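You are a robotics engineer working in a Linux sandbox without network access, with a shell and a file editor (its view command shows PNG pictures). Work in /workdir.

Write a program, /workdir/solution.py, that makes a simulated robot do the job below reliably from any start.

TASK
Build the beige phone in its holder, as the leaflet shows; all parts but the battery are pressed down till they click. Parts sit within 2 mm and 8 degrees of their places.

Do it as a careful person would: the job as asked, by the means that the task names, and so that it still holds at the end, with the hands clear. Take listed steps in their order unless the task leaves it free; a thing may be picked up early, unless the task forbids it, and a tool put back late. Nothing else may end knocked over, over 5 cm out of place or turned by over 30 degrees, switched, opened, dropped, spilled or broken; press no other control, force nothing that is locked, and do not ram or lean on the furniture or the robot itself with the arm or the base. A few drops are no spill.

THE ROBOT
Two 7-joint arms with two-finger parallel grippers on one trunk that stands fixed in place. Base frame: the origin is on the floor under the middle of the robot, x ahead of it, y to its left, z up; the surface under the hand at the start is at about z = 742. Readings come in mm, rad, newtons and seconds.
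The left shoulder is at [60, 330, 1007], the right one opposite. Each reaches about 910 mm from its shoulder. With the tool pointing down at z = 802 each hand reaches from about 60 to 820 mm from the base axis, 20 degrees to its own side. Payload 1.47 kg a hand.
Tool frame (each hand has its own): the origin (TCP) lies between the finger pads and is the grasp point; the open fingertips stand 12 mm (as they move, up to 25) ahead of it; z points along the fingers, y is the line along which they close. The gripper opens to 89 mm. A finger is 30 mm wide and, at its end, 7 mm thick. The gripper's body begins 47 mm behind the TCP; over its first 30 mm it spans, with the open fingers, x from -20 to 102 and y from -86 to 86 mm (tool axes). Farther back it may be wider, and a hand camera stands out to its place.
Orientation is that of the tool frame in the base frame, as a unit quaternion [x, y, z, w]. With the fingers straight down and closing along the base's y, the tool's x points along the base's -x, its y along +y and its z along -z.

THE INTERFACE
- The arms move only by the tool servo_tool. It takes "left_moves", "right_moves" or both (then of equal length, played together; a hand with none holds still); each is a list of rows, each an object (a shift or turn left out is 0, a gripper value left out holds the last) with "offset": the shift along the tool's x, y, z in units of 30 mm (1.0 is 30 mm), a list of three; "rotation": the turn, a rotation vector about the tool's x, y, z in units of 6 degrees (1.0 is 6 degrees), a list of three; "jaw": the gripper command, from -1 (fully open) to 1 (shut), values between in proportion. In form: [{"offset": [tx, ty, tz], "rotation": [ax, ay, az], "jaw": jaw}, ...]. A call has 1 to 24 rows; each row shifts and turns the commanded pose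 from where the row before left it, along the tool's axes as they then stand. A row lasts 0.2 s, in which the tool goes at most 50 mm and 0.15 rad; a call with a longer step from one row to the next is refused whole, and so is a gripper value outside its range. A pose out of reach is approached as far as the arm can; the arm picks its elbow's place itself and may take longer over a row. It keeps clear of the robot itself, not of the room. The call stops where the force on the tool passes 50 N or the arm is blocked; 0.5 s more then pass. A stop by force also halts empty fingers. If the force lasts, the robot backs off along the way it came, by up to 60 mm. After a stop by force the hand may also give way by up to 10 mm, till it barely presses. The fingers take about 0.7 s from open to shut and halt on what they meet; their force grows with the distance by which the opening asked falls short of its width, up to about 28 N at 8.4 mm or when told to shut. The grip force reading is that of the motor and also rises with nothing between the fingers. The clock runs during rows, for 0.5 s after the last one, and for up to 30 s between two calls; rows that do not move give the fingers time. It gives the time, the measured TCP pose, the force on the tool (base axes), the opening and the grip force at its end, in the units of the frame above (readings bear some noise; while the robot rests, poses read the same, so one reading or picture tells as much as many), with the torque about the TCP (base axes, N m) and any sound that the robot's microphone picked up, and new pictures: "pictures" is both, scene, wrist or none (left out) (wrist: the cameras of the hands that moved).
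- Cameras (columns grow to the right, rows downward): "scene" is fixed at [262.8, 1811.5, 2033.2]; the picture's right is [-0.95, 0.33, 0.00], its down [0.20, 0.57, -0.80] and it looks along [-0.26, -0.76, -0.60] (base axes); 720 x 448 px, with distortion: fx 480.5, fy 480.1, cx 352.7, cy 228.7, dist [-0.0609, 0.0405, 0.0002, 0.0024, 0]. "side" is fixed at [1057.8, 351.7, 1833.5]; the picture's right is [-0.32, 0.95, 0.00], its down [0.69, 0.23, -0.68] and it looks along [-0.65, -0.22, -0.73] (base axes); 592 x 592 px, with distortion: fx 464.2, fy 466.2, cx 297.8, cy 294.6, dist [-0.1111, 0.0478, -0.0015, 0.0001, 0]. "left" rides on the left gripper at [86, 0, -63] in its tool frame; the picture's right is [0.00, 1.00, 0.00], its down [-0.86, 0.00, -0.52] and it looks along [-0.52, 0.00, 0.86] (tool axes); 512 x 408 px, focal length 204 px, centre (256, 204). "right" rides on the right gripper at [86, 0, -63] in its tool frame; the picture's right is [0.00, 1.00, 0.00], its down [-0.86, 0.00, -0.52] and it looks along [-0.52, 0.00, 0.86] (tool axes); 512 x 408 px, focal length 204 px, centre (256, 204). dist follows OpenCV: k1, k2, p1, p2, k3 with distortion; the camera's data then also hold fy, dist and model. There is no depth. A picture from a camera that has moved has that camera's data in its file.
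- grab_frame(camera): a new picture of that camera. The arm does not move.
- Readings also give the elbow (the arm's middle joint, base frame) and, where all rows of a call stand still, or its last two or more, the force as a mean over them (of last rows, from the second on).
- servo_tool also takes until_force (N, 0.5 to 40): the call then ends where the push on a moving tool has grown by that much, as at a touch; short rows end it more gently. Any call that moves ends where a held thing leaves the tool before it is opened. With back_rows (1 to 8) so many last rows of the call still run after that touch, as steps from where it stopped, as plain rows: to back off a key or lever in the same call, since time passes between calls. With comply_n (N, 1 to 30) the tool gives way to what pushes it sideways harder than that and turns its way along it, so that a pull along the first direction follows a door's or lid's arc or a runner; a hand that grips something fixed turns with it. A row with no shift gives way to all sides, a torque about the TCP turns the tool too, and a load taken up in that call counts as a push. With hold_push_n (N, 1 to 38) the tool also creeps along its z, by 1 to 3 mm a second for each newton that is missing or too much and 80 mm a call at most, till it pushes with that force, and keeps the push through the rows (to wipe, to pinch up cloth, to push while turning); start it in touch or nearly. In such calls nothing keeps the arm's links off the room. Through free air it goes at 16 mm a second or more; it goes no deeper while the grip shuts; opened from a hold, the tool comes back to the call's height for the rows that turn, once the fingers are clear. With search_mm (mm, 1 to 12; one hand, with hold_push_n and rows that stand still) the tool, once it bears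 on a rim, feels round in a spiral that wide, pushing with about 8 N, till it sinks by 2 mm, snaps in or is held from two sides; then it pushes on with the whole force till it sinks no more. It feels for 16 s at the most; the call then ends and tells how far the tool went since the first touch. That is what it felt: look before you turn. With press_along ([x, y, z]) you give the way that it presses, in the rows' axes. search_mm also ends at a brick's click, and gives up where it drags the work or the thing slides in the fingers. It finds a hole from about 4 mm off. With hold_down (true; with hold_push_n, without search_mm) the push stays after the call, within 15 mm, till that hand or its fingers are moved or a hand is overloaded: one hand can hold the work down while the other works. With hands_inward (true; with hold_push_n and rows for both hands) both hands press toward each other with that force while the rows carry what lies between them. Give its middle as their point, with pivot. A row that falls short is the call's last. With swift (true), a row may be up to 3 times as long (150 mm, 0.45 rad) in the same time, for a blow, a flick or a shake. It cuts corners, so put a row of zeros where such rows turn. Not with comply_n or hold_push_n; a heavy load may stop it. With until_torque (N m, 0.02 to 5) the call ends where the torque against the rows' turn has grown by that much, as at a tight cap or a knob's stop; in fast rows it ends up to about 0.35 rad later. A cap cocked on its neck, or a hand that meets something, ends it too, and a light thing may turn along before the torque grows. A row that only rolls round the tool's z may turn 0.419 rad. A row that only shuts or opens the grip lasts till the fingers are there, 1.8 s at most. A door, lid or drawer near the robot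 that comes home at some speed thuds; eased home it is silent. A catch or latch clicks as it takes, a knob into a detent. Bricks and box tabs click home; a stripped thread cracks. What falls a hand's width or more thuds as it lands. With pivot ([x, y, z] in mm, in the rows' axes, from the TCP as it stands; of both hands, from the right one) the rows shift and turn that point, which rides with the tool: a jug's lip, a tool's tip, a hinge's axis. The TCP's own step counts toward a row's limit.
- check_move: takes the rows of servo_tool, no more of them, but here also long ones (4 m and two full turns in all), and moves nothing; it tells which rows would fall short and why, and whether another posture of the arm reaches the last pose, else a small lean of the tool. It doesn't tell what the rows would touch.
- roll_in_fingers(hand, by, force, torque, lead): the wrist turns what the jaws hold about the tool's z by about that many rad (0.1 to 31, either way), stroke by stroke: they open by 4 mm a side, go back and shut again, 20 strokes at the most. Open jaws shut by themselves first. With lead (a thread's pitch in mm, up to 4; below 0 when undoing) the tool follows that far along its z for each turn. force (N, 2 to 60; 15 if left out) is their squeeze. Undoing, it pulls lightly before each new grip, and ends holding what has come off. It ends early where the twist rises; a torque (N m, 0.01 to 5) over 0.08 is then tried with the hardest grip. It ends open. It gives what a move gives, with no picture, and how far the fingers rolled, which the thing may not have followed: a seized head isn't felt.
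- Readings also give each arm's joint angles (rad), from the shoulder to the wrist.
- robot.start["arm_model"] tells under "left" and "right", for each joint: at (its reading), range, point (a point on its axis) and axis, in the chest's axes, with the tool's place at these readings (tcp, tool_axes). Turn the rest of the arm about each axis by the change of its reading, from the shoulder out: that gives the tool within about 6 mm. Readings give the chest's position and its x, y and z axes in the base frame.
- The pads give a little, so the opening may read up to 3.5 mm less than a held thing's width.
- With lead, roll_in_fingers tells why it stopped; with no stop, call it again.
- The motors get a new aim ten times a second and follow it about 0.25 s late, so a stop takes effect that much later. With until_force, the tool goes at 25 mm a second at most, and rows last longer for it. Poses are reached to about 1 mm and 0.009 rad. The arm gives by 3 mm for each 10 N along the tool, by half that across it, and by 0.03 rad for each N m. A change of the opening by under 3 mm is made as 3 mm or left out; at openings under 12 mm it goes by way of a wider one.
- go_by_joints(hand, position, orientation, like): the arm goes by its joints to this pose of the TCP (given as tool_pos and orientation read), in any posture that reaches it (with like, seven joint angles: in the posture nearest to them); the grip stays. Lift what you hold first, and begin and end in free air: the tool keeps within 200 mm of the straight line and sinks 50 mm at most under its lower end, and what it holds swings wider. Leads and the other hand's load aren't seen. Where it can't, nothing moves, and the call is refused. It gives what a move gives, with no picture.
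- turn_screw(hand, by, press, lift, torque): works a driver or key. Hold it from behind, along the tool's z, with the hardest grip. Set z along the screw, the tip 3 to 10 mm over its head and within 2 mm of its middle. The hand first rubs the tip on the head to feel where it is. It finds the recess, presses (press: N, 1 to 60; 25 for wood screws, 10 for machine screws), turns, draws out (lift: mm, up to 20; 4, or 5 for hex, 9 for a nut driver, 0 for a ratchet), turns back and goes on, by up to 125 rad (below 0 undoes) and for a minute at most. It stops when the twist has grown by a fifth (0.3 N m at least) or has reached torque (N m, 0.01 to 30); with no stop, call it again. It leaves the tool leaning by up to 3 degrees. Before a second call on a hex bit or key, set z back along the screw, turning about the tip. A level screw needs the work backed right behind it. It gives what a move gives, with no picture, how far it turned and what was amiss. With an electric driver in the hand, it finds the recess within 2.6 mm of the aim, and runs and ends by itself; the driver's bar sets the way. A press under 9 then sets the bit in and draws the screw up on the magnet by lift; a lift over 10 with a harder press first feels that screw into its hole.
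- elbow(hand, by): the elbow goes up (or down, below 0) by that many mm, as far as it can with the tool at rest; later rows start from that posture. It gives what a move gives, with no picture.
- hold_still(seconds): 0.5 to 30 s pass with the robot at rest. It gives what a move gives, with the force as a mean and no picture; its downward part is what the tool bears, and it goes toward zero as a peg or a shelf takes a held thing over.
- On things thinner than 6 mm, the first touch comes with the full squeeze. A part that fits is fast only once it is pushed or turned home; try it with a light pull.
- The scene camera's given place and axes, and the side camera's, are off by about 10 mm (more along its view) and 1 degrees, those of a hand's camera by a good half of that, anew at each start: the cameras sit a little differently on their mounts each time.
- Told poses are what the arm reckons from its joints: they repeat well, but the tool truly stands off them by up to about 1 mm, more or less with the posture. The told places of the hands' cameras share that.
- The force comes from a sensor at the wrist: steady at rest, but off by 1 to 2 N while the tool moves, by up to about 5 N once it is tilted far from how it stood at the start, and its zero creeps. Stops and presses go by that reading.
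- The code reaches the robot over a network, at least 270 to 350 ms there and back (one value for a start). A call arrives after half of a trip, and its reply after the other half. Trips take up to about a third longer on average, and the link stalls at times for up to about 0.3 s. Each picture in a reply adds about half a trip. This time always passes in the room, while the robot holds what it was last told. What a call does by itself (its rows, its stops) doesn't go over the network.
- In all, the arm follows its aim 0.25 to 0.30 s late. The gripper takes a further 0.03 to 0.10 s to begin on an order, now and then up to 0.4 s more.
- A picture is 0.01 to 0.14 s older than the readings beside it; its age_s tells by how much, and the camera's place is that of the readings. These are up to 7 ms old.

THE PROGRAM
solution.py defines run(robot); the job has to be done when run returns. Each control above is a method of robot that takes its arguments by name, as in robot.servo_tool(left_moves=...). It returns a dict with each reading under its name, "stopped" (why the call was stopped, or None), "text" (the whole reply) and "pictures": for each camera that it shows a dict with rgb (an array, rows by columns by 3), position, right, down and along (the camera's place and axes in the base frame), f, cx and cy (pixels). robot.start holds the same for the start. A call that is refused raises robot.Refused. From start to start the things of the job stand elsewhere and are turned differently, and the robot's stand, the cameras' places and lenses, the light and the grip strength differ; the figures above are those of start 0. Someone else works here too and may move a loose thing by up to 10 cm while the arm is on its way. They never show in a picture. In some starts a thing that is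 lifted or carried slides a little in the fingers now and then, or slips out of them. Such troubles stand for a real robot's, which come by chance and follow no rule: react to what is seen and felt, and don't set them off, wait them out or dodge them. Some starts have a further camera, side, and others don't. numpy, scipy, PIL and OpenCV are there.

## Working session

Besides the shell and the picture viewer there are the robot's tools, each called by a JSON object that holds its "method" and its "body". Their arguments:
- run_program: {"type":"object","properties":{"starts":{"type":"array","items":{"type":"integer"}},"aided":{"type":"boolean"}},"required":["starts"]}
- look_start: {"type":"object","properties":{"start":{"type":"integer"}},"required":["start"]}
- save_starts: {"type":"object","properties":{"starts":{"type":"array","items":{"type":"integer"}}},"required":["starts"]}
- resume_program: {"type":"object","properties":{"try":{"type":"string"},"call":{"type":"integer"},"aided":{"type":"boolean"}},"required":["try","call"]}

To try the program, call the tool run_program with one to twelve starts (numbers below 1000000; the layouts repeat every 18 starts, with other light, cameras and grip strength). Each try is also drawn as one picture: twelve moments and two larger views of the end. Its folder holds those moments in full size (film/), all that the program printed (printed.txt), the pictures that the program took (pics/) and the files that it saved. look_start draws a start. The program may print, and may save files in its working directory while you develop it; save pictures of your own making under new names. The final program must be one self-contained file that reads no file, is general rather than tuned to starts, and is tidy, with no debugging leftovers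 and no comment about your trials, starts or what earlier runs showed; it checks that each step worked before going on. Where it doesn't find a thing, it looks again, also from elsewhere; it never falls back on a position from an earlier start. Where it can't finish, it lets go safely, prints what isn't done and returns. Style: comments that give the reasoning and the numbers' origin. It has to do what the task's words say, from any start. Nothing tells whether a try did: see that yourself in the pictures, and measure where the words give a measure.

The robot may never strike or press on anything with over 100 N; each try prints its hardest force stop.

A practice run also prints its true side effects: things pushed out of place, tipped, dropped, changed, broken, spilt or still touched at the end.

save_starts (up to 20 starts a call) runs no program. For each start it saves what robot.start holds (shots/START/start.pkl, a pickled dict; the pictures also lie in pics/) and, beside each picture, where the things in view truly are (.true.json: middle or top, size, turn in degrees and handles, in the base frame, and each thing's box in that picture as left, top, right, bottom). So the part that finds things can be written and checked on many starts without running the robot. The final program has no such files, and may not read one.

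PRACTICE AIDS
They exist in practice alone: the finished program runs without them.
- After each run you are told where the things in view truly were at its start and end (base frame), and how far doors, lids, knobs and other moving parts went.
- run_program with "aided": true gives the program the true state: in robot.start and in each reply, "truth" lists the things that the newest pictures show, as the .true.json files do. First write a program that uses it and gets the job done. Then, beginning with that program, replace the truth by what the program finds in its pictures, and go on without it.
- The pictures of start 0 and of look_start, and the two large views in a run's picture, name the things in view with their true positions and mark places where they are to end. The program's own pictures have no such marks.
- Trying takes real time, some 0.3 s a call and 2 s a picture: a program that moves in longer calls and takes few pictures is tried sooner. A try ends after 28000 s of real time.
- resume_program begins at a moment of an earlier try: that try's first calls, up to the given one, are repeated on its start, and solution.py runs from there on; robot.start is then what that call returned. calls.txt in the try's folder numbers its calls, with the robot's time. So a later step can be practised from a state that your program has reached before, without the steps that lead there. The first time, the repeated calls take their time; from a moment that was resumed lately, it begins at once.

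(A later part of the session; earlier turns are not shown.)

```bash
cd /workdir; cat src/g_plan.py
```

```text
# ---------------------------------------------------------------------------------------------
# Planning. Each choice is made by trying many poses of the hand against a map of heights.
# Costs have no unit: 1 is a slight drawback, and 5 a serious one.
# ---------------------------------------------------------------------------------------------
LEAST_LEAN, MOST_LEAN = -30, 66  # beyond these the camera or the wrist meets the table
MOST_DROP = 3.0                  # a part let go this far above its pocket still finds its way in
SURE_BITE = 4.0                  # heights are good to 1 mm, and the pads' last 1.5 mm slide off an edge
NEXT_KIT = [box(-420, -312, -204, -85, 0, 26, 'black'), box(-420, -312, -85, 42, 0, 15, 'black'),
            box(-420, -296, 42, 140, 0, 90, 'black')]  # what lies on the grey mat
GRIP_ROOM, RELEASE_ROOM = 8.0, 5.0  # how much wider than the part the fingers open
SQUEEZE = 5.0                    # closing this far past its width holds with 17 N; the full 28 N shoots thin parts out


def grid_points(*ranges):
    return np.stack(combinations(*ranges), 1)


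BODY = np.concatenate([  # the palm, the camera, the wrist, and all places that the sixth joint may take
    grid_points([-20, 0, 20], np.linspace(-86, 86, 13), [-47]),
    grid_points([50, 75, 102], np.linspace(-40, 40, 5), [-47]), grid_points([115], np.linspace(-40, 40, 5), [-77]),
    *[towards(np.arange(0, 360, 30)) * (45, 60, 0) - back * UP for back in (77, 110, 150, 200)],
    towards(np.arange(0, 360, 20)) * (WRIST_OFFSET + 50) - WRIST_BEHIND_TCP * UP])


def finger_points(narrow, wide):
    """Points on the fingers, at all openings between these two."""
    half = FINGER_HALF_WIDTH
    across = np.linspace(narrow / 2, wide / 2 + FINGER_THICKNESS, 5 + int((wide - narrow) / 16))
    one = np.concatenate([grid_points(np.linspace(-half, half, 11), across, [0]),
                          grid_points([-half, half], across[::2], [-3, -7, -12, -20]),
                          *[grid_points([-half, 0, half], [wide / 2 + thickness], [-back])
                            for back, thickness in ((12, 9), (25, 16), (50, 45))]])
    return np.r_[one, one * (1, -1, 1)] + max(tip_depth(narrow), tip_depth(wide)) * UP


def cheapest(costs, further_costs, batch_size=1000):
    """The index and the value of the least sum. The further costs are dear, and are worked out only as needed."""
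    order = np.argsort(costs)[:np.isfinite(costs).sum()]
    best, least = None, np.inf
    for first in range(0, len(order), batch_size):
        batch = order[first:first + batch_size]
        if costs[batch[0]] >= least:
            break
        sums = costs[batch] + further_costs(batch)
        if sums.min() < least:
            best, least = batch[sums.argmin()], sums.min()
    return best, least


def barred(wrong):
    return np.where(wrong, np.inf, 0.0)


class Room:
    """Where the hand may go among these things. The leaflet's foot is taken to stand at y = `leaflet`."""

    def __init__(self, things, leaflet):
        heights = Heights([*things, (NEXT_KIT, np.eye(4))], BARE_BENCH)
        y = Heights.LOW[1] + Heights.STEP * np.arange(len(heights.map), dtype=np.float32)
        heights.map = np.maximum(heights.map, 1.75 * (y[:, None] - np.float32(leaflet)))  # it leans back by 30 degrees
        self.tight, self.easy, self.wide = (heights.grown(by) for by in (0.5, 2.0, 8.0))

    def body_cost(self, tools):
        gap = self.wide.gaps(tools, BODY)
        return barred(gap < 3) + np.maximum(12 - gap, 0) / 9

    def way(self, arm, goal, opening):
        """Poses that take the hand, and what it holds, up and across to above the goal."""
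        points = np.r_[BODY, finger_points(*sorted((opening, arm.opening)))]
        if arm.load:
            points = np.r_[points, carry(arm.load[1], arm.load[0].fine.points)]
        way = arm.sweep_to(goal)
        for _ in range(3):
            beyond = np.maximum(-arm.spare_reach(way[1:-1]) - 3, 0)
            way[1:-1, :3, 3] -= beyond[:, None] * towards(bearing(arm.flanges(way[1:-1])))
            # It passes 12 mm over what is known, and over any part that may have come to lie in the way.
            gaps = np.minimum(self.wide.gaps(way, points), carry_all(way, points)[..., 2].min(1) - 16)
            needed = way[:, 2, 3] + 12 - gaps
            # Humps only: it never dips between two things that it has to clear.
            humps = np.minimum(np.maximum.accumulate(needed), np.maximum.accumulate(needed[::-1])[::-1])
            way[:, 2, 3] = np.maximum(way[:, 2, 3], cv2.dilate(humps, np.ones(3)).ravel())
        return way

    def view_cost(self, tools):
        """Open fingers stay well above what is known, and above any part that may have come to lie there."""
        fingers = finger_points(FULL_OPENING, FULL_OPENING)
        tips = carry_all(tools, fingers)[..., 2].min(1)
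        return barred((self.wide.gaps(tools, np.r_[BODY, fingers]) < 10) | (tips < 22))

    def view_like(self, arm, camera, heading, lean):
        """The pose with the camera as nearly so as the arm can, and its cost."""
        back, up, aside, more, tilt = combinations(range(0, 330, 15), (0, 30, 60), range(-60, 61, 20), (0, 10, 20),
                                                   range(0, 31, 6))
        outward = towards(bearing(camera - arm.shoulder))
        rotations = (Rotation.from_rotvec(np.cross(outward, UP) * tilt[:, None], degrees=True).as_matrix()
                     @ tool_turn(heading + aside, lean + more))
        tools = poses_of(rotations, camera + up[:, None] * UP - back[:, None] * outward - rotations @ arm.mount[:3, 3])
        costs = back / 10 + up / 15 + np.abs(aside) / 15 + more / 8 + tilt / 10 + arm.strain(tools)
        best, cost = cheapest(costs, lambda batch: self.view_cost(tools[batch]))
        return tools[best], cost

    def close_view(self, arm, part, earlier):
        """The best pose for a close look at the part, from another side than the earlier ones, and its cost."""
        middle = carry(part.pose, part.middle)
        heading, lean, behind, height = combinations(range(0, 360, 20), (-24, -12, 0, 15, 30, 45), range(-50, 51, 10),
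                                                     (55, 70, 85, 100, 120, 150, 190))
        lines = towards(heading) * np.tan(np.radians(behind))[:, None] + UP  # from the part to the camera
        rotations, length = tool_turn(heading, lean), height * np.linalg.norm(lines, axis=1)
        tools = poses_of(rotations, middle + lines * height[:, None] - rotations @ arm.mount[:3, 3])
        # The picture runs from 14 degrees ahead of the tool's axis to the palm, 60 degrees behind it.
        spread = np.degrees(np.arctan((0.4 * part.size[:2].max() + 10) / length))
        costs = barred((behind + lean < spread - 14) | (behind + lean > 60 - spread)) + length / 25 + arm.strain(tools)
        costs += np.abs(arm.twist(tools) - arm.twist(arm.tool)) / 120
        if on_plate(middle):  # there its dark sides show best
            costs += np.maximum(40 - np.abs(behind), 0) / 8 + np.abs(towards(heading)[:, 0]) * (abs(middle[1]) < 80)
        else:
            costs += np.maximum(np.abs(behind) - (30 if earlier else 5), 0) / 12
        for shot in earlier:
            other = shot.camera[:3, 3] - middle
            cosine = lines @ other / np.linalg.norm(lines, axis=1) / np.linalg.norm(other)
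            costs += np.maximum(40 - np.degrees(np.arccos(np.clip(cosine, -1, 1))), 0) / 5
        rays = middle + lines[:, None] * np.arange(3, 40, 2)[:, None]
        costs += 2.5 * (self.easy.at(rays) > rays[..., 2]).sum(1)
        best, cost = cheapest(costs, lambda batch: self.view_cost(tools[batch]))
        return tools[best], cost

    def press_pose(self, arm, spot, radius, whim=0.0):
        """The best pose with the shut fingertips on this spot of a top, and its cost. `whim` varies the choice."""
        tilts = [(0, 0)] + [pair for tilt in (2, 4, 6, 9, 14, 20) for pair in ((tilt, 0), (0, tilt), (0, -tilt))]
        heading, tilt, x, y = combinations(range(0, 360, 15), range(len(tilts)), (0, 5, -5, 9, -9, 12, -12, -14),
                                           (0, 2.5, -2.5, 4.5, -4.5, 6, -6))
        lean, roll = np.array(tilts)[tilt].T
        # Tilted fingertips bear beside the spot: with their lower edge, or on the rim of a small top.
        edge = (lean > 0) * (FINGER_HALF_WIDTH + x) + (roll != 0) * (FINGER_THICKNESS - y * np.sign(roll))
        aside = np.minimum(edge, radius)
        costs = ((x / (9 + radius)) ** 4 + (y / (1.5 + radius)) ** 4 + np.abs(x) / 50 + np.abs(y) / 20
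                 + (lean + np.abs(roll)) / 3 + aside / 3 + whim * RANDOM.random(8)[heading // 45])
        rotations, contacts = tool_turn(heading, lean, roll), np.c_[x, y, np.full(len(x), tip_depth(0))]
        tools = poses_of(rotations, spot - np.einsum('hij,hj->hi', rotations, contacts))
        costs += arm.strain(tools) + np.abs(arm.twist(tools) - arm.twist(arm.tool)) / 180
        fingers = finger_points(0, 0)

        def clearance(batch):
            tight, easy, wide = (heights.gaps(tools[batch], fingers) < 0.3
                                 for heights in (self.tight, self.easy, self.wide))
            return barred(tight) + 2 * easy + 0.3 * wide + self.body_cost(tools[batch])

        best, cost = cheapest(costs, clearance)
        return tools[best], cost


class Grips:
    """The ways to take a part as it lies by one pair of faces: poses of the tool in the part's axes, with costs.

    The fingers may come `askew` to the faces by some degrees; as they close, they turn the part to `self.pose`."""

    def __init__(self, part, faces, room, askew=0):
        self.part, self.width, self.room = part, faces.width, room
        centre = pose(None, carry(part.pose, (faces.x, faces.y, 0)))
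        self.pose = centre @ pose(turn('z', askew)) @ inverse(centre) @ part.pose
        self.tools, self.costs, slant = self.along_faces(faces)
        more_room = GRIP_ROOM * slant + (self.width / 200 + 0.6) * abs(askew)
        self.opening = min(self.width + GRIP_ROOM + more_room, FULL_OPENING)
        corners = grid_points([-FINGER_HALF_WIDTH, FINGER_HALF_WIDTH], [-self.width / 2 - 1, self.width / 2 + 1],
                              [tip_depth(self.width)])
        kept = room.tight.gaps(self.pose @ self.tools, corners) > -0.3
        self.tools, self.costs = self.tools[kept], self.costs[kept]
        for failed in part.failed_grips:  # what failed is tried again only deeper, elsewhere, or for want of better
            apart = carry(failed, corners.mean(0)) - carry_all(self.tools, [corners.mean(0)])[:, 0]
            same_faces = np.abs(self.tools[:, :3, 1] @ failed[:3, 1]) > 0.95
            self.costs += 2.5 * (same_faces & (np.linalg.norm(apart, axis=1) < 25) & (apart @ part.pose[2, :3] < 1))
        self.crowding = np.full(len(self.tools), np.nan)

    def along_faces(self, faces):
        """The tool's poses that bring the pads onto these faces, their costs, and the sine of the faces' slant."""
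        height, tip = faces.top - faces.foot, tip_depth(faces.width)
        spots = grid_points(np.linspace(-0.45, 0.45, 9) * faces.length, [0], np.linspace(-0.42, 0.42, 6) * height)
        middle = pose(turn('z', faces.angle + 90), (faces.x, faces.y, (faces.foot + faces.top) / 2))
        as_they_lie = inverse(self.pose @ middle) @ self.part.pose @ middle
        spots = np.array([carry(as_they_lie, spots + (0, side * faces.width / 2, 0)) for side in (-1, 1)])
        along, depth = combinations(np.arange(-21, 21.1, 1.5), np.arange(-4, 12, 0.5))
        tools, costs, slant = [np.zeros((0, 4, 4))], [np.zeros(0)], abs((self.pose @ middle)[2, 1])
        for heading, pitch in zip(*combinations((0, 180), range(0, 360, 3))):
            rotation = tool_turn(heading, pitch)
            world = (self.pose @ middle)[:3, :3] @ rotation
            _, lean, roll = tool_angles(world)
            # Rolled by more than 38 degrees, the palm meets the mat. Steep leans need only every other pitch.
            if world[2, 2] > 0 or slant > 0.62 or not LEAST_LEAN <= lean <= MOST_LEAN or (abs(lean) > 16 and pitch % 6):
                continue
            # The share of the faces that lies well inside the pads, against what a sure grip needs.
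            x, _, z = np.moveaxis(spots @ rotation, -1, 0)
            beside, ahead = FINGER_HALF_WIDTH - np.abs(x + along[:, None, None]), depth[:, None, None] - z
            cover = np.clip(np.minimum(beside, ahead) / 1.5, 0, 1).mean(2).min(1) * faces.length * height
            cover = np.clip(cover / (min(faces.length, 12) * min(height, 3)), 0.1, 1)
            bite = np.minimum(2 * beside, ahead).max(2).min(1) + 0.08 * height
            # Reaching far past the faces' lower edge gains nothing.
            down = -world[2]
            lowest = (x * down[0] + z * down[2]).max()
            past = FINGER_HALF_WIDTH * abs(down[0]) - along * down[0] + depth * down[2] - lowest
            kept = (cover > 0.2) & (bite > 1.7) & (past < 5)
            tools.append(middle @ poses_of(rotation, -np.c_[along, 0 * along, tip - depth][kept] @ rotation.T))
            costs.append((2 / cover - 2 + (np.maximum(SURE_BITE - bite, 0) / 1.2) ** 2 + np.maximum(past - 3, 0) / 5
                          + np.abs(along) / 40 + abs(lean) / 40 + abs(roll) / 20 + faces.cost)[kept])
        return np.concatenate(tools), np.concatenate(costs), slant

    def pick_costs(self, indices):
        """What the things round the part add to the costs of these grips."""
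        new = np.unique(indices[np.isnan(self.crowding[indices])])
        tools, fingers = self.pose @ self.tools[new], finger_points(self.width, self.opening)
        if len(new):
            self.crowding[new] = (barred(self.room.tight.gaps(tools, fingers) < -0.3) + self.room.body_cost(tools)
                                  + 2 * (self.room.easy.gaps(tools, fingers) < -0.3))
        return self.crowding[indices]


# A way to move a part: the tool's pose in the part's axes, and the part's first and last pose. A shove has no width.
Move = namedtuple('Move', 'cost arm width opening grip start goal to_place', defaults=[None] * 7)
NO_MOVE = Move(np.inf)


def move_to_place(grips, arm, room):
    """The best way for this arm to take the part straight to its place with one of these grips."""
    part = grips.part
    goals = part.rest @ poses_of(turn('z', np.arange(0, 360, max(part.period, 30))), np.zeros(3))
    which, goal = combinations(np.arange(len(grips.tools)), np.arange(len(goals)))
    tools = goals[goal] @ grips.tools[which]
    lean = tool_angles(tools)[1]
    costs = ((grips.costs + arm.strain(grips.pose @ grips.tools))[which] + arm.strain(tools) + np.abs(lean) / 30
             + barred(tools[:, 2, 2] > 0))
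    fingers = finger_points(grips.width, grips.width + RELEASE_ROOM)

    def drop(heights, batch):
        return np.maximum(-heights.gaps(tools[batch], fingers), 0)

    def clearance(batch):
        tight = drop(room.tight, batch)
        return (grips.pick_costs(which[batch]) + barred(tight > MOST_DROP) + 0.3 * tight
                + 0.3 * np.minimum(drop(room.easy, batch), 5) + room.body_cost(tools[batch]))

    best, cost = cheapest(costs, clearance)
    if best is None:
        return NO_MOVE
    return Move(cost, arm, grips.width, grips.opening, grips.tools[which[best]], grips.pose,
                shifted(goals[goal[best]], drop(room.tight, [best]) * UP), True)


def move_to_mat(grips, arm, spots, upper):
    """The best way for this arm to lay the part on the mat with this axis of it up."""
    part, room = grips.part, spots.room
    ups = upper @ grips.tools[:, :3, :3]
    if not len(ups) or abs(ups[0, 1]) > 0.3:
        return NO_MOVE
    wanted = np.degrees(np.arctan2(ups[:, 0], -ups[:, 2]))
    lean = np.clip(wanted, LEAST_LEAN, MOST_LEAN)
    # Let go aslant, a part falls onto its foot from up to 50 degrees off, but stays on a side only short of tipping.
    tipping = 49 if upper[2] else np.degrees(np.arctan(part.size[2] / part.size[:2].min()))
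    short = np.abs(wanted - lean) / (0.65 * tipping)
    hands = poses_of(tool_turn(0, lean), np.zeros(3))
    held = hands @ np.linalg.inv(grips.tools)
    lowest = carry_all(held, part.rough.hull)[..., 2].min(1)
    tips = -FINGER_HALF_WIDTH * np.abs(np.sin(np.radians(lean))) - tip_depth(grips.width) * np.cos(np.radians(lean))
    drop = np.maximum(lowest - tips, 0)
    costs = (grips.costs + arm.strain(grips.pose @ grips.tools) + barred((short > 1.2) | (drop > 4))
             + 4 * short ** 2 + drop ** 2 / 4)
    x, y, heading = combinations(range(-230, 231, 15), range(-185, 126, 15), range(0, 360, 20))
    fingers = finger_points(grips.width, grips.opening)
    for _ in range(6):
        best, cost = cheapest(costs, grips.pick_costs)
        if best is None:
            break
        lying = shifted(held[best], (drop[best] - lowest[best]) * UP - carry(held[best], part.middle) * (1, 1, 0))
        goals = poses_of(turn('z', heading), np.c_[x, y, 0 * x]) @ lying
        tools = goals @ grips.tools[best]
        spot, more = cheapest(
            arm.strain(tools) + distance(goals, part.pose) / 300 + spots.of_use(goals),
            lambda batch: spots.of_ground(goals[batch]) + room.body_cost(tools[batch])
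            + (barred(room.easy.gaps(tools[batch], fingers) < -0.5) if part.small else 0))
        if spot is not None:
            return Move(cost + more, arm, grips.width, grips.opening, grips.tools[best], grips.pose, goals[spot], False)
        costs[np.abs(lean - lean[best]) < 4] = np.inf
    return NO_MOVE


def shove(part, arm, spots, room):
    """The best way for this arm to push the part to a good spot with the shut fingertips."""
    body, fingers = carry(part.pose, part.fine.points), finger_points(0, 0)
    middle, top, lengths = body.mean(0), body[:, 2].max(), np.arange(0, 76, 3)
    # A large part that stands on its side is pushed high up, the way that topples it onto its foot.
    topple = not part.small and tilt_of(part.pose) > 60
    quarter, tilt, height, offset = combinations(
        range(0, 360, 90), (0, 15, 30, 45), top - np.arange(3, min(top, 20) + 1.1),
        np.array([0, -0.25, 0.25]) * part.size[:2].min())
    best = NO_MOVE
    for way in range(0, 360, 15):
        axes = turn('z', way)  # ahead, aside, up
        path = poses_of(part.pose[:3, :3], part.pose[:3, 3] + lengths[:, None] * axes[:, 0])
        gaps = room.tight.gaps(path, part.rough.hull)
        ends = barred(np.minimum.accumulate(gaps) < min(gaps[0], 0) - 1.2) + lengths / 30
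        if topple:
            ends += barred((lengths < 15) | (axes[:, 0] @ part.pose[:3, 2] > -0.8))
        else:
            at_mats_edge = (np.abs(path[:, :2, 3] + (0, 25)) > (235, 165)).any(1)
            ends += spots.of_use(path) + np.minimum(spots.of_ground(path), 10) + 5 * at_mats_edge
        end = ends.argmin()
        if ends[end] >= best.cost:
            continue
        # The fingertips trail, and start 4 mm behind whatever of the part is high enough to meet them.
        rotations = turn('y', tilt) @ tool_turn(quarter)
        tips, points = fingers @ rotations.transpose(0, 2, 1), (body - middle * (1, 1, 0)) @ axes
        lift = height - tips[..., 2].min(1)
        front = np.where(tips[..., 2] + lift[:, None] < top, tips[..., 0], -np.inf).max(1)
        abreast = np.abs(points[:, 1] - offset[:, None]) < tips[..., 1].max(1, keepdims=True)
        rear = np.where(abreast & (points[:, 2] > height[:, None] - 1), points[:, 0], 99).min(1)
        bite = np.where(abreast & (points[:, 0] < rear[:, None] + 6), points[:, 2], 0).max(1) - height
        starts = poses_of(axes @ rotations, np.c_[rear - 4 - front, offset, lift] @ axes.T + middle * (1, 1, 0))
        strokes = np.linspace(0, lengths[end] + 4, 3 + end // 2)[:, None] * axes[:, 0]
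        costs = (ends[end] + barred(bite < 1.5) + np.abs(np.minimum(bite, 9) - (4.5 if topple else 9)) / 3 + tilt / 20
                 + 1.5 * (offset != 0) + 0.5 * (quarter % 180 == 0)
                 + np.maximum(arm.strain(starts), arm.strain(shifted(starts, strokes[-1]))))
        index, cost = cheapest(costs, lambda batch: np.max(
            [barred(room.easy.gaps(tools, fingers) < 0.7) + room.body_cost(tools)
             for tools in (shifted(starts[batch], stroke) for stroke in strokes)], 0), 20)
        if cost < best.cost:
            goal = shifted(part.pose, strokes[-1])
            best = Move(cost, arm, None, 0, inverse(part.pose) @ starts[index], part.pose, goal, False)
    return best


class Spots:
    """Judges places on the mat to leave a part, if need be well away from something."""

    def __init__(self, part, arms, room, others, away_from=None):
        self.part, self.arms, self.room, self.away_from = part, arms, room, away_from
        # Other parts are drawn raised, so that they can be told from the pads.
        self.ground = Heights([(prisms, shifted(place, 20 * UP)) for prisms, place in others], BARE_BENCH).grown(6)
        reach = [arm.spare_reach(pose(tool_turn(0), part.rest[:3, 3])) for arm in arms]
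        self.fitters = [arm for arm, spare in zip(arms, reach) if spare >= min(max(reach), 10)]
        margin = 16 if part.small else 4  # room for the fingers when it is taken up again
        self.footprint = grid_points(*[np.linspace(-1, 1, int(size / 8) + 5) * (size / 2 + margin)
                                       for size in part.size[:2]], [0])

    def righting_grips(self, goals):
        """For a part on its side, the tool's pose that starts the quarter turn onto its foot; else None."""
        if self.part.small and not self.part.upper_side(goals[0])[2]:
            return poses_of(tool_turn(bearing(goals[:, :3, 2]), -15), goals[:, :3, 3] + 25 * UP)

    def of_use(self, goals):
        """The next step should be easy: righting it, or taking it to its place."""
        tools = self.righting_grips(goals)
        if tools is None:
            spare = np.max([arm.spare_reach(poses_of(tool_turn(0), goals[:, :3, 3])) for arm in self.fitters], 0)
            costs = np.maximum(40 - spare, 0) / 15 + np.abs(self.part.spin(goals)) / 120
        else:
            costs = np.min([np.minimum(arm.strain(tools), 8) for arm in self.arms], 0)
        if self.away_from:
            wanted = 20 if self.away_from is self.part else (self.away_from.size.max() + self.part.size.max()) / 2 + 25
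            costs += np.maximum(wanted - distance(goals, self.away_from.pose), 0)
        return costs

    def of_ground(self, goals):
        """Bare mat is best; a large part may also lie on pads."""
        flat = poses_of(turn('z', bearing(goals[:, :3, 0])), goals[:, :3, :3] @ self.part.middle + goals[:, :3, 3])
        under, tools = self.ground.at(carry_all(flat, self.footprint)), self.righting_grips(goals)
        return (barred((under.max(1) > 7.5) | (under.min(1) < 0)) + 4 * (under > 1).mean(1)
                + (under.max(1) > 1) * (5 if self.part.small else 1)
                + (0 if tools is None else self.room.body_cost(tools)))
```

```bash
cd /workdir; cat src/e_zparts.py src/f_search.py
```

```text
# ---------------------------------------------------------------------------------------------
# The parts, in the leaflet's order
# ---------------------------------------------------------------------------------------------
POCKET_FLOOR = RIM - 1.5
CLICK_TRAVEL = 1.5  # a part lies this far above its seat till it is pressed home

# Two opposite faces to grip: the direction across them, their middle, how far apart and how long they are,
# the heights of their lower and upper edges, and how much worse they are to grip than flat faces at the middle.
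Faces = namedtuple('Faces', 'angle x y width length foot top cost', defaults=[0.0])
# A round patch on a part's top, the axis about which the part could be taken for turned, and the least contrast.
Mark = namedtuple('Mark', 'x y radius axis least')
Find = namedtuple('Find', 'pose score')
NOT_FOUND = Find(None, -np.inf)


def sides(width, length, top):
    return [Faces(0, 0, 0, width, min(length, 24), 0, top), Faces(90, 0, 0, length, min(width, 24), 0, top)]


def all_round(y, diameter, foot, top, cost):
    return [Faces(angle, 0, y, diameter, 3, foot, top, cost) for angle in range(0, 180, 30)]


class Part:
    """`period` is the least turn that leaves it the same, and `press` the spot on its top to press on."""

    def __init__(self, name, place, period, grips, press, mark=None):
        self.name, self.period, self.grips, self.prisms = name, period, grips, SHAPES[name]
        self.seat, self.press, self.mark = pose(position=place), press, mark
        self.rest = shifted(self.seat, UP * (CLICK_TRAVEL if press else 0))
        self.pose, self.fitted = None, False
        self.steps = self.detours = self.presses = self.misses = 0
        self.trust = 0.0        # what it adds to the score that there is other reason to expect it at its pose
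        self.failed_grips = []  # the tool's poses in the part's axes
        self.size = np.ptp(np.concatenate([prism.corners for prism in self.prisms]), axis=0)
        self.area, self.small = self.size[:2].prod(), self.size[:2].max() < 20
        self.middle = np.array([0, 0, 0.6 * self.size[2]])
        self.rough, self.fine, self.finest = (Sketch(self.prisms, count) for count in (50, 200, 700))
        tops = self.fine.shown[-1] & (self.fine.normals[:, 2] > 0)
        share = np.bincount(self.fine.paints[tops], self.fine.areas[tops], len(PAINTS)) / self.fine.areas[tops].sum()
        self.paints = np.flatnonzero(share > 0.08)
        # The ways that it may lie. Only small parts are thick enough to stay on a side or on their top.
        step = 30 if self.small else 15 if self.size[:2].max() < 60 else 9
        faces = [turn('x', 180), turn('x', 90)] + [turn('y', 90)] * (period > 90)
        faces += [turn('x', -90), turn('y', -90)] * (period > 180)
        self.lies = np.concatenate([turn('z', np.arange(0, period, step))]
                                   + [turn('z', np.arange(0, 360, 30)) @ face for face in faces if self.small])

    def upper_side(self, place):
        """The part's own axis that points up the most."""
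        return np.eye(3)[np.abs(place[2, :3]).argmax()] * np.sign(place[2, :3])

    def laid_flat(self, place):
        """The pose turned about the part's middle onto the face that it most nearly lies on."""
        rotation = place[:3, :3] @ Rotation.align_vectors([place[2, :3]], [self.upper_side(place)])[0].as_matrix()
        return pose(rotation, carry(place, self.middle) - rotation @ self.middle)

    def spin(self, place):
        """How far it is turned from the way that it goes in."""
        return wrap(bearing(place[..., :3, 0]), self.period)

    def lies_in_place(self):
        """A part that is pressed can still be slid a little; the battery has to lie within 2 mm by itself."""
        offset = np.linalg.norm(self.pose[:2, 3] - self.seat[:2, 3])
        return (offset < (3.0 if self.press else 1.4) and abs(self.spin(self.pose)) < (9 if self.press else 2)
                and tilt_of(self.pose) < (20 if self.press else 4))

    def gap_to(self, other, places=None):
        """How close the two parts come, as they lie or at these two poses."""
        own, others = places or (self.pose, other.pose)
        return np.linalg.norm(carry(others, other.fine.points)[:, None] - carry(own, self.rough.hull), axis=-1).min()

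    def apart(self, a, b):
        """Roughly how far the part's rim moves from one pose to the other."""
        relative = a[:3, :3].T @ b[:3, :3]
        angle = np.radians(np.hypot(self.spin(relative), tilt_of(relative)))
        return np.linalg.norm(carry(a, self.middle) - carry(b, self.middle)) + angle * self.size[:2].max() / 2


def leaflet():
    """The places are measured on the frame. The boards are gripped on their chips, the flex cable on its pad."""
    return [
        Part('port board', (1.5, -63, POCKET_FLOOR), 360, [Faces(0, 0, -5.3, 24, 7.4, 0, 4)], (0, -3, 4)),
        Part('main board', (9, 46, POCKET_FLOOR), 360, [Faces(0, 0, 5.7, 44, 19.6, 0, 4)], (0, 1, 4)),
        Part('front camera', (-5.5, 69.5, POCKET_FLOOR), 90, sides(8, 8, 4.5), (0, 0, 5.5), Mark(0, 0, 1.9, 'x', 0.08)),
        Part('earpiece', (14.5, 69.5, POCKET_FLOOR), 180, sides(16, 8, 5), (0, 0, 5)),
        Part('wide camera', (-24, 44.5, POCKET_FLOOR), 90, sides(11, 11, 5), (0, 0, 6)),
        Part('main camera', (-24, 65, POCKET_FLOOR), 90, sides(14, 14, 6), (0, 0, 7)),
        Part('speaker box', (23.2, -61.5, POCKET_FLOOR), 360, sides(14, 17, 5), (0, 0, 5)),
        Part('headphone socket', (-17, -65, POCKET_FLOOR), 360, sides(7, 14, 5), (0, 0, 5)),
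        Part('vibration motor', (-27.9, -59.5, POCKET_FLOOR), 1, all_round(0, 9, 0, 4, 0.5), (0, 0, 4.5),
             Mark(0, 0, 2.7, 'x', 0.3)),
        Part('battery', (-0.5, -11, POCKET_FLOOR), 360, sides(58, 76, 6), None, Mark(17.5, 28.5, 4.5, 'z', 0.1)),
        Part('flex cable', (3.6, -10.9, RIM), 180,
             [Faces(0, 0, 0, 14, 24, 2.5, 4.5), *[Faces(0, 0, y, 13, 5.5, 0, 4, 4.0) for y in (-47.75, 47.75)]],
             (0, 0, 6)),
        Part('lower cover', (0, -62.4, 24), 360, [Faces(0, 0, 0, 52, 20, 5, 6)], (0, 0, 6)),
        Part('upper cover', (8.8, 52.3, 24), 360, [Faces(0, 0, 0, 48, 24, 0, 6), Faces(90, 0, 0, 45, 24, 5, 6)],
             (0, 0, 6)),
        Part('back shell', (-0.4, 0.2, POCKET_FLOOR), 360,
             [Faces(0, 0, 0, 72, 24, 0, 8.5), *all_round(-7.8, 37.5, 13, 18.5, 1.5)], (0, 0, 18.5)),
        Part('camera window', (-23, 54.9, 32.5), 180, sides(19, 38, 2.6), (0, 0, 2.6))]


SEARCH_LOW, SEARCH_HIGH = np.array([-288, -235]), np.array([285, 200])  # the mat and a few cm round it
SURE_SCORE = 1.5  # parts score 4 to 8 on the mat, and about 2 on the frame or the holder; bare ground scores under 1


class Search:
    """Looks for one part in some views, given what else lies on the bench."""
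    LEVEL = np.array([1, 1, 0.3, 0, 0, 1])  # which of x, y, z and the turns about them a climb may change
    FREE = np.ones(6)
    # The lowest that a part may lie: the frame without its overhang, and with the battery's pocket.
    FLOOR = Heights([(GROUND + [box(-29, 29, *along, 20, top, 'frame') for along, top in (
        ((-73, -50), RIM), ((-50, 28), POCKET_FLOOR), ((28, 73), RIM))], np.eye(4))]).grown(-1)
    LEANS = Rotation.from_rotvec([towards(way) * tilt for way in range(0, 360, 30) for tilt in (15, 30, 45)],
                                 degrees=True).as_matrix()

    def __init__(self, part, views, things):
        self.part, self.views = part, views
        self.heights = Heights(things, BARE_BENCH).grown(1)
        self.coarse = max(1.5, part.size[:2].min() / 8)
        for view in views:
            view.expect(things)

    def settled(self, poses, sketch):
        """The poses raised out of the bench, or lowered till they lie on something."""
        least, most = (-heights.gaps(poses, sketch.hull) for heights in (self.FLOOR, self.heights))
        return shifted(poses, np.clip(0, least - 0.3, most + 0.3)[:, None] * UP)

    def shares(self, poses, count):
        """How much each view counts for each pose: the `count` nearest that have it in sight."""
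        middles = poses[:, :3, :3] @ self.part.middle + poses[:, :3, 3]
        ring = self.part.size[:2].mean() / 2 * towards(np.arange(0, 360, 72)) + 3 * UP
        shares = []
        for view in self.views:
            in_sight = view.project(inverse(view.camera) @ poses_of(np.eye(3), middles), ring)[1].mean(1)
            line = view.camera[:3, 3] - middles
            shares.append(in_sight ** 3 * 1e4 * line[:, 2] / np.linalg.norm(line, axis=1) ** 3)
        shares = np.array(shares)
        shares *= shares >= np.sort(shares, 0)[-min(count, len(shares))]
        return shares / (shares.sum(0) + 0.01)

    def raw_scores(self, poses, shares, sketch):
        total = np.zeros(len(poses))
        for view, share in zip(self.views, shares):
            for chunk in np.array_split(np.flatnonzero(share > 0), 1 + np.count_nonzero(share) // 2000):
                if len(chunk):
                    total[chunk] += share[chunk] * view.score(sketch, poses[chunk])
        return total

    def scores(self, poses, shares, sketch):
        """The scores for each mm2 of the part's outline, so that they mean much the same for all parts."""
        total = self.raw_scores(poses, shares, sketch)
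        middles = poses[:, :3, :3] @ self.part.middle + poses[:, :3, 3]
        # On the holder's plate, what would score as well a little further along is only the holder's own edges.
        on = on_plate(middles) & self.part.small
        along = np.eye(3)[(np.abs(middles[on, 1]) < 80).astype(int)] * (self.part.size.max() + 3)
        beside = [self.raw_scores(shifted(poses[on], way * along), shares[:, on], sketch) for way in (-1, 1)]
        total[on] -= np.maximum(np.mean(beside, 0), 0)
        total[on] *= 0.5 + 0.5 * np.abs(poses[on, 2, 2])  # those edges look most like a part on its side
        return total / self.part.area

    def climb(self, poses, sketch, freedom, first, last, rounds, tries=16):
        """Improves each pose by random steps that shrink from `first` to `last` mm. The best comes first."""
        poses = self.settled(np.array(poses), sketch)
        shares = self.shares(poses, 3)
        scores, index = self.scores(poses, shares, sketch), np.arange(len(poses))
        levers = np.r_[1, 1, 1, 2 / np.array([self.part.size[1], self.part.size[0], self.part.size[:2].max()])]
        for step in np.geomspace(first, last, rounds):
            count = len(poses) * tries
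            steps = RANDOM.normal(size=(count, 6)) * step * freedom * levers * (RANDOM.random((count, 6)) < 0.6)
            tried = np.repeat(poses, tries, 0)
            tilts = Rotation.from_rotvec(steps[:, 3:] * (1, 1, 0)).as_matrix()
            turned = Rotation.from_rotvec(steps[:, 3:] * UP).as_matrix() @ tried[:, :3, :3] @ tilts
            tried[:, :3, 3] += steps[:, :3] + (tried[:, :3, :3] - turned) @ self.part.middle
            tried[:, :3, :3] = turned
            tried = self.settled(tried, sketch)
            gained = self.scores(tried, np.repeat(shares, tries, 1), sketch).reshape(-1, tries)
            better = gained.max(1) > scores
            poses[better] = tried[index * tries + gained.argmax(1)][better]
            scores = np.maximum(scores, gained.max(1))
        order = np.argsort(-scores)
        return poses[order], scores[order]

    def spots(self, low, high):
        """The points between these bounds round which the views show most of the part's paints, unexplained."""
        step, width = 2.0, self.part.size[:2].min()
        grid = np.concatenate(np.meshgrid(*map(np.arange, low, high, (step, step)), [0.0]), -1)
        grid[..., 2] = self.heights.at(grid) + 3
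        gains, weights = np.zeros((2, *grid.shape[:2]), np.float32)
        for view in self.views:
            pixels, free = view.project(inverse(view.camera)[None], grid.reshape(-1, 3))
            weight = free.reshape(gains.shape) * (150 / np.linalg.norm(grid - view.camera[:3, 3], axis=-1)) ** 6
            used = weight > 0.03
            pixels = pixels[0, used.ravel()]
            seen = sample(view.behind, pixels)
            own = np.max([paint_fit(seen[:, :3], paint) for paint in self.part.paints], 0)
            edge = view.edges_at(pixels)[:, ::2].sum(1) * sample(view.plain, pixels)
            murk = sample(view.murk, pixels)
            gain = np.maximum(own - seen[:, 3], 0) * (1 - murk) + 8 * edge * ((own > 0) | (murk > 0))
            gains[used] += weight[used] * gain
            weights[used] += weight[used]
        gains /= weights + 0.01
        # What is much longer than the part is not the part.
        line = np.ones((1, int(self.part.size.max() / step + 7) | 1))
        gains -= np.maximum(*(cv2.morphologyEx(gains, cv2.MORPH_OPEN, each) for each in (line, line.T)))
        # Taking off the wider surroundings, and sharpening the peaks, keeps large things from crowding the part out.
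        patch = cv2.GaussianBlur(gains, (0, 0), width / step / 4) - 0.7 * cv2.GaussianBlur(gains, (0, 0), width / step)
        patch = 2 * patch - cv2.dilate(patch, np.ones((int(width / step) | 1,) * 2))
        stride = max(1, round(width / step / 5))
        patch, grid = patch[::stride, ::stride].ravel(), grid[::stride, ::stride].reshape(-1, 3)
        best = np.argsort(-patch)[:300]
        return grid[best[patch[best] > 0.2]]

    def guesses(self, spots, turns):
        return poses_of(turns, spots[:, None] - turns @ self.part.middle)

    def best_apart(self, poses, scores, count):
        """The best poses that differ from each other."""
        kept, least = [], self.part.size[:2].min() / 3
        for candidate in poses[np.argsort(-scores)[:40 * count]]:
            if len(kept) < count and all(self.part.apart(candidate, other) > least for other in kept):
                kept.append(candidate)
        return np.array(kept)

    def polish(self, level, leaning):
        """The best of these level and these leaning poses, fitted finely, and its score."""
        part = self.part
        leaning = self.climb(leaning, part.fine, self.FREE, 1.0, 0.15, 16, 24)[0][0]
        # The free climb often ends level too, and nearer to the truth.
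        level, level_scores = self.climb([*level, part.laid_flat(leaning)], part.finest, self.LEVEL, 0.5, 0.1, 10)
        leaning, leaning_scores = self.climb([leaning], part.finest, self.FREE, 0.5, 0.1, 14, 24)
        if leaning_scores[0] > level_scores[0] + 2 * part.size[:2].sum() / part.area:  # by chance it gains less
            return Find(leaning[0], leaning_scores[0])
        return Find(level[0], level_scores[0])

    def near(self, place):
        """The best fit close to this pose."""
        part = self.part
        level = self.climb([part.laid_flat(place)] * 3, part.fine, self.LEVEL, 1.2, 0.15, 12)[0]
        return self.polish(level[:1], [place, level[0]])

    def within(self, low, high):
        """The best fit between these bounds, lying in any way."""
        part, spots = self.part, self.spots(low, high)
        if not len(spots):
            return NOT_FOUND
        poses = self.settled(self.guesses(spots, part.lies), part.rough)
        poses = self.best_apart(poses, self.scores(poses, self.shares(poses, 2), part.rough), 24)
        poses = self.best_apart(*self.climb(poses, part.rough, self.LEVEL, self.coarse, 0.7, 8), 6)
        level = self.climb(poses, part.fine, self.LEVEL, 0.8, 0.15, 10)[0]
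        # A part may also lean on something, any way round.
        poses = np.concatenate([self.guesses(carry(each, [part.middle]), self.LEANS @ each[:3, :3])
                                for each in level[:4]])
        poses = np.r_[level[:2], self.climb(poses, part.rough, self.LEVEL, self.coarse, 1.0, 2, 8)[0][:14]]
        return self.polish(level[:2], self.climb(poses, part.rough, self.FREE, self.coarse, 0.6, 10)[0][:4])

    def anywhere(self):
        """The best fit on the bench. Behind the mat the leaflet's pictures look like parts, so that comes last."""
        find = self.within(SEARCH_LOW, (SEARCH_HIGH[0], MAT_BOUNDS[3]))
        if find.score < 2 * SURE_SCORE:
            behind = self.within((SEARCH_LOW[0], MAT_BOUNDS[3]), SEARCH_HIGH)
            find = max(find, behind._replace(score=behind.score / 2), key=lambda each: each.score)
        return find

    def candidates(self):
        """Fits at several places, the likeliest first."""
        best = self.anywhere()
        if best.score > 2 * SURE_SCORE:
            yield best
        # On a thing of its own colour a part hardly scores, but it still makes a patch that nothing explains.
        finds, places = [best], []
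        for spot in self.spots(SEARCH_LOW, (SEARCH_HIGH[0], MAT_BOUNDS[3]))[:, :2]:
            if len(places) < 8 and all(np.linalg.norm(spot - place) > 25 for place in places):
                places.append(spot)
                finds.append(self.within(spot - 15, spot + 15))
        yield from sorted((find for find in finds if find.score > SURE_SCORE / 5),
                          key=lambda find: -find.score * (2 + find.pose[2, 2]))  # most parts lie upright

    def mark_contrast(self, place):
        """By how much the part's mark differs in lightness from the ring round it, in the view that shows it best."""
        x, y, radius = self.part.mark[:3]
        ring = towards(np.arange(0, 360, 20))
        points = (x, y, self.part.size[2]) + radius * np.concatenate([share * ring for share in (0.3, 0.6, 1.3, 1.55)])
        contrasts = [0.0]
        for view in self.views:
            camera = inverse(place) @ view.camera
            pixels, free = view.project(inverse(camera)[None], points)
            if camera[2, 3] > 0.5 * np.linalg.norm(camera[:3, 3]) and free.all():
                inner, outer = sample(view.behind, pixels)[..., 0].reshape(2, -1)
                contrasts.append(abs(inner.mean() - np.median(outer)))
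        return max(contrasts)

    def right_way_round(self, find):
        """Parts look much alike turned round or over, and a climb does not get from the one way to the other."""
        part = self.part

        def best_turned(place, axis, *angles):
            turns = turn(axis, angles)
            twins = place @ poses_of(turns, part.middle - turns @ part.middle)
            poses, scores = self.climb(twins, part.finest, self.LEVEL, 0.8, 0.1, 14)
            return Find(poses[0], scores[0])

        if abs(find.pose[2, 2]) < 0.7:
            return find
        if part.period == 360:
            find = best_turned(find.pose, 'z', 0, 90, 180, 270)
        if part.mark:
            twin = best_turned(find.pose, part.mark.axis, 180)
            # No mark in sight speaks for the side that would not show one.
            own, other = (self.mark_contrast(each.pose) if each.pose[2, 2] > 0 else part.mark.least
                          for each in (find, twin))
            self.debug = [round(float(own), 2), round(float(other), 2)]  #D
            if other > own and other >= part.mark.least:
                return twin
        return find
```

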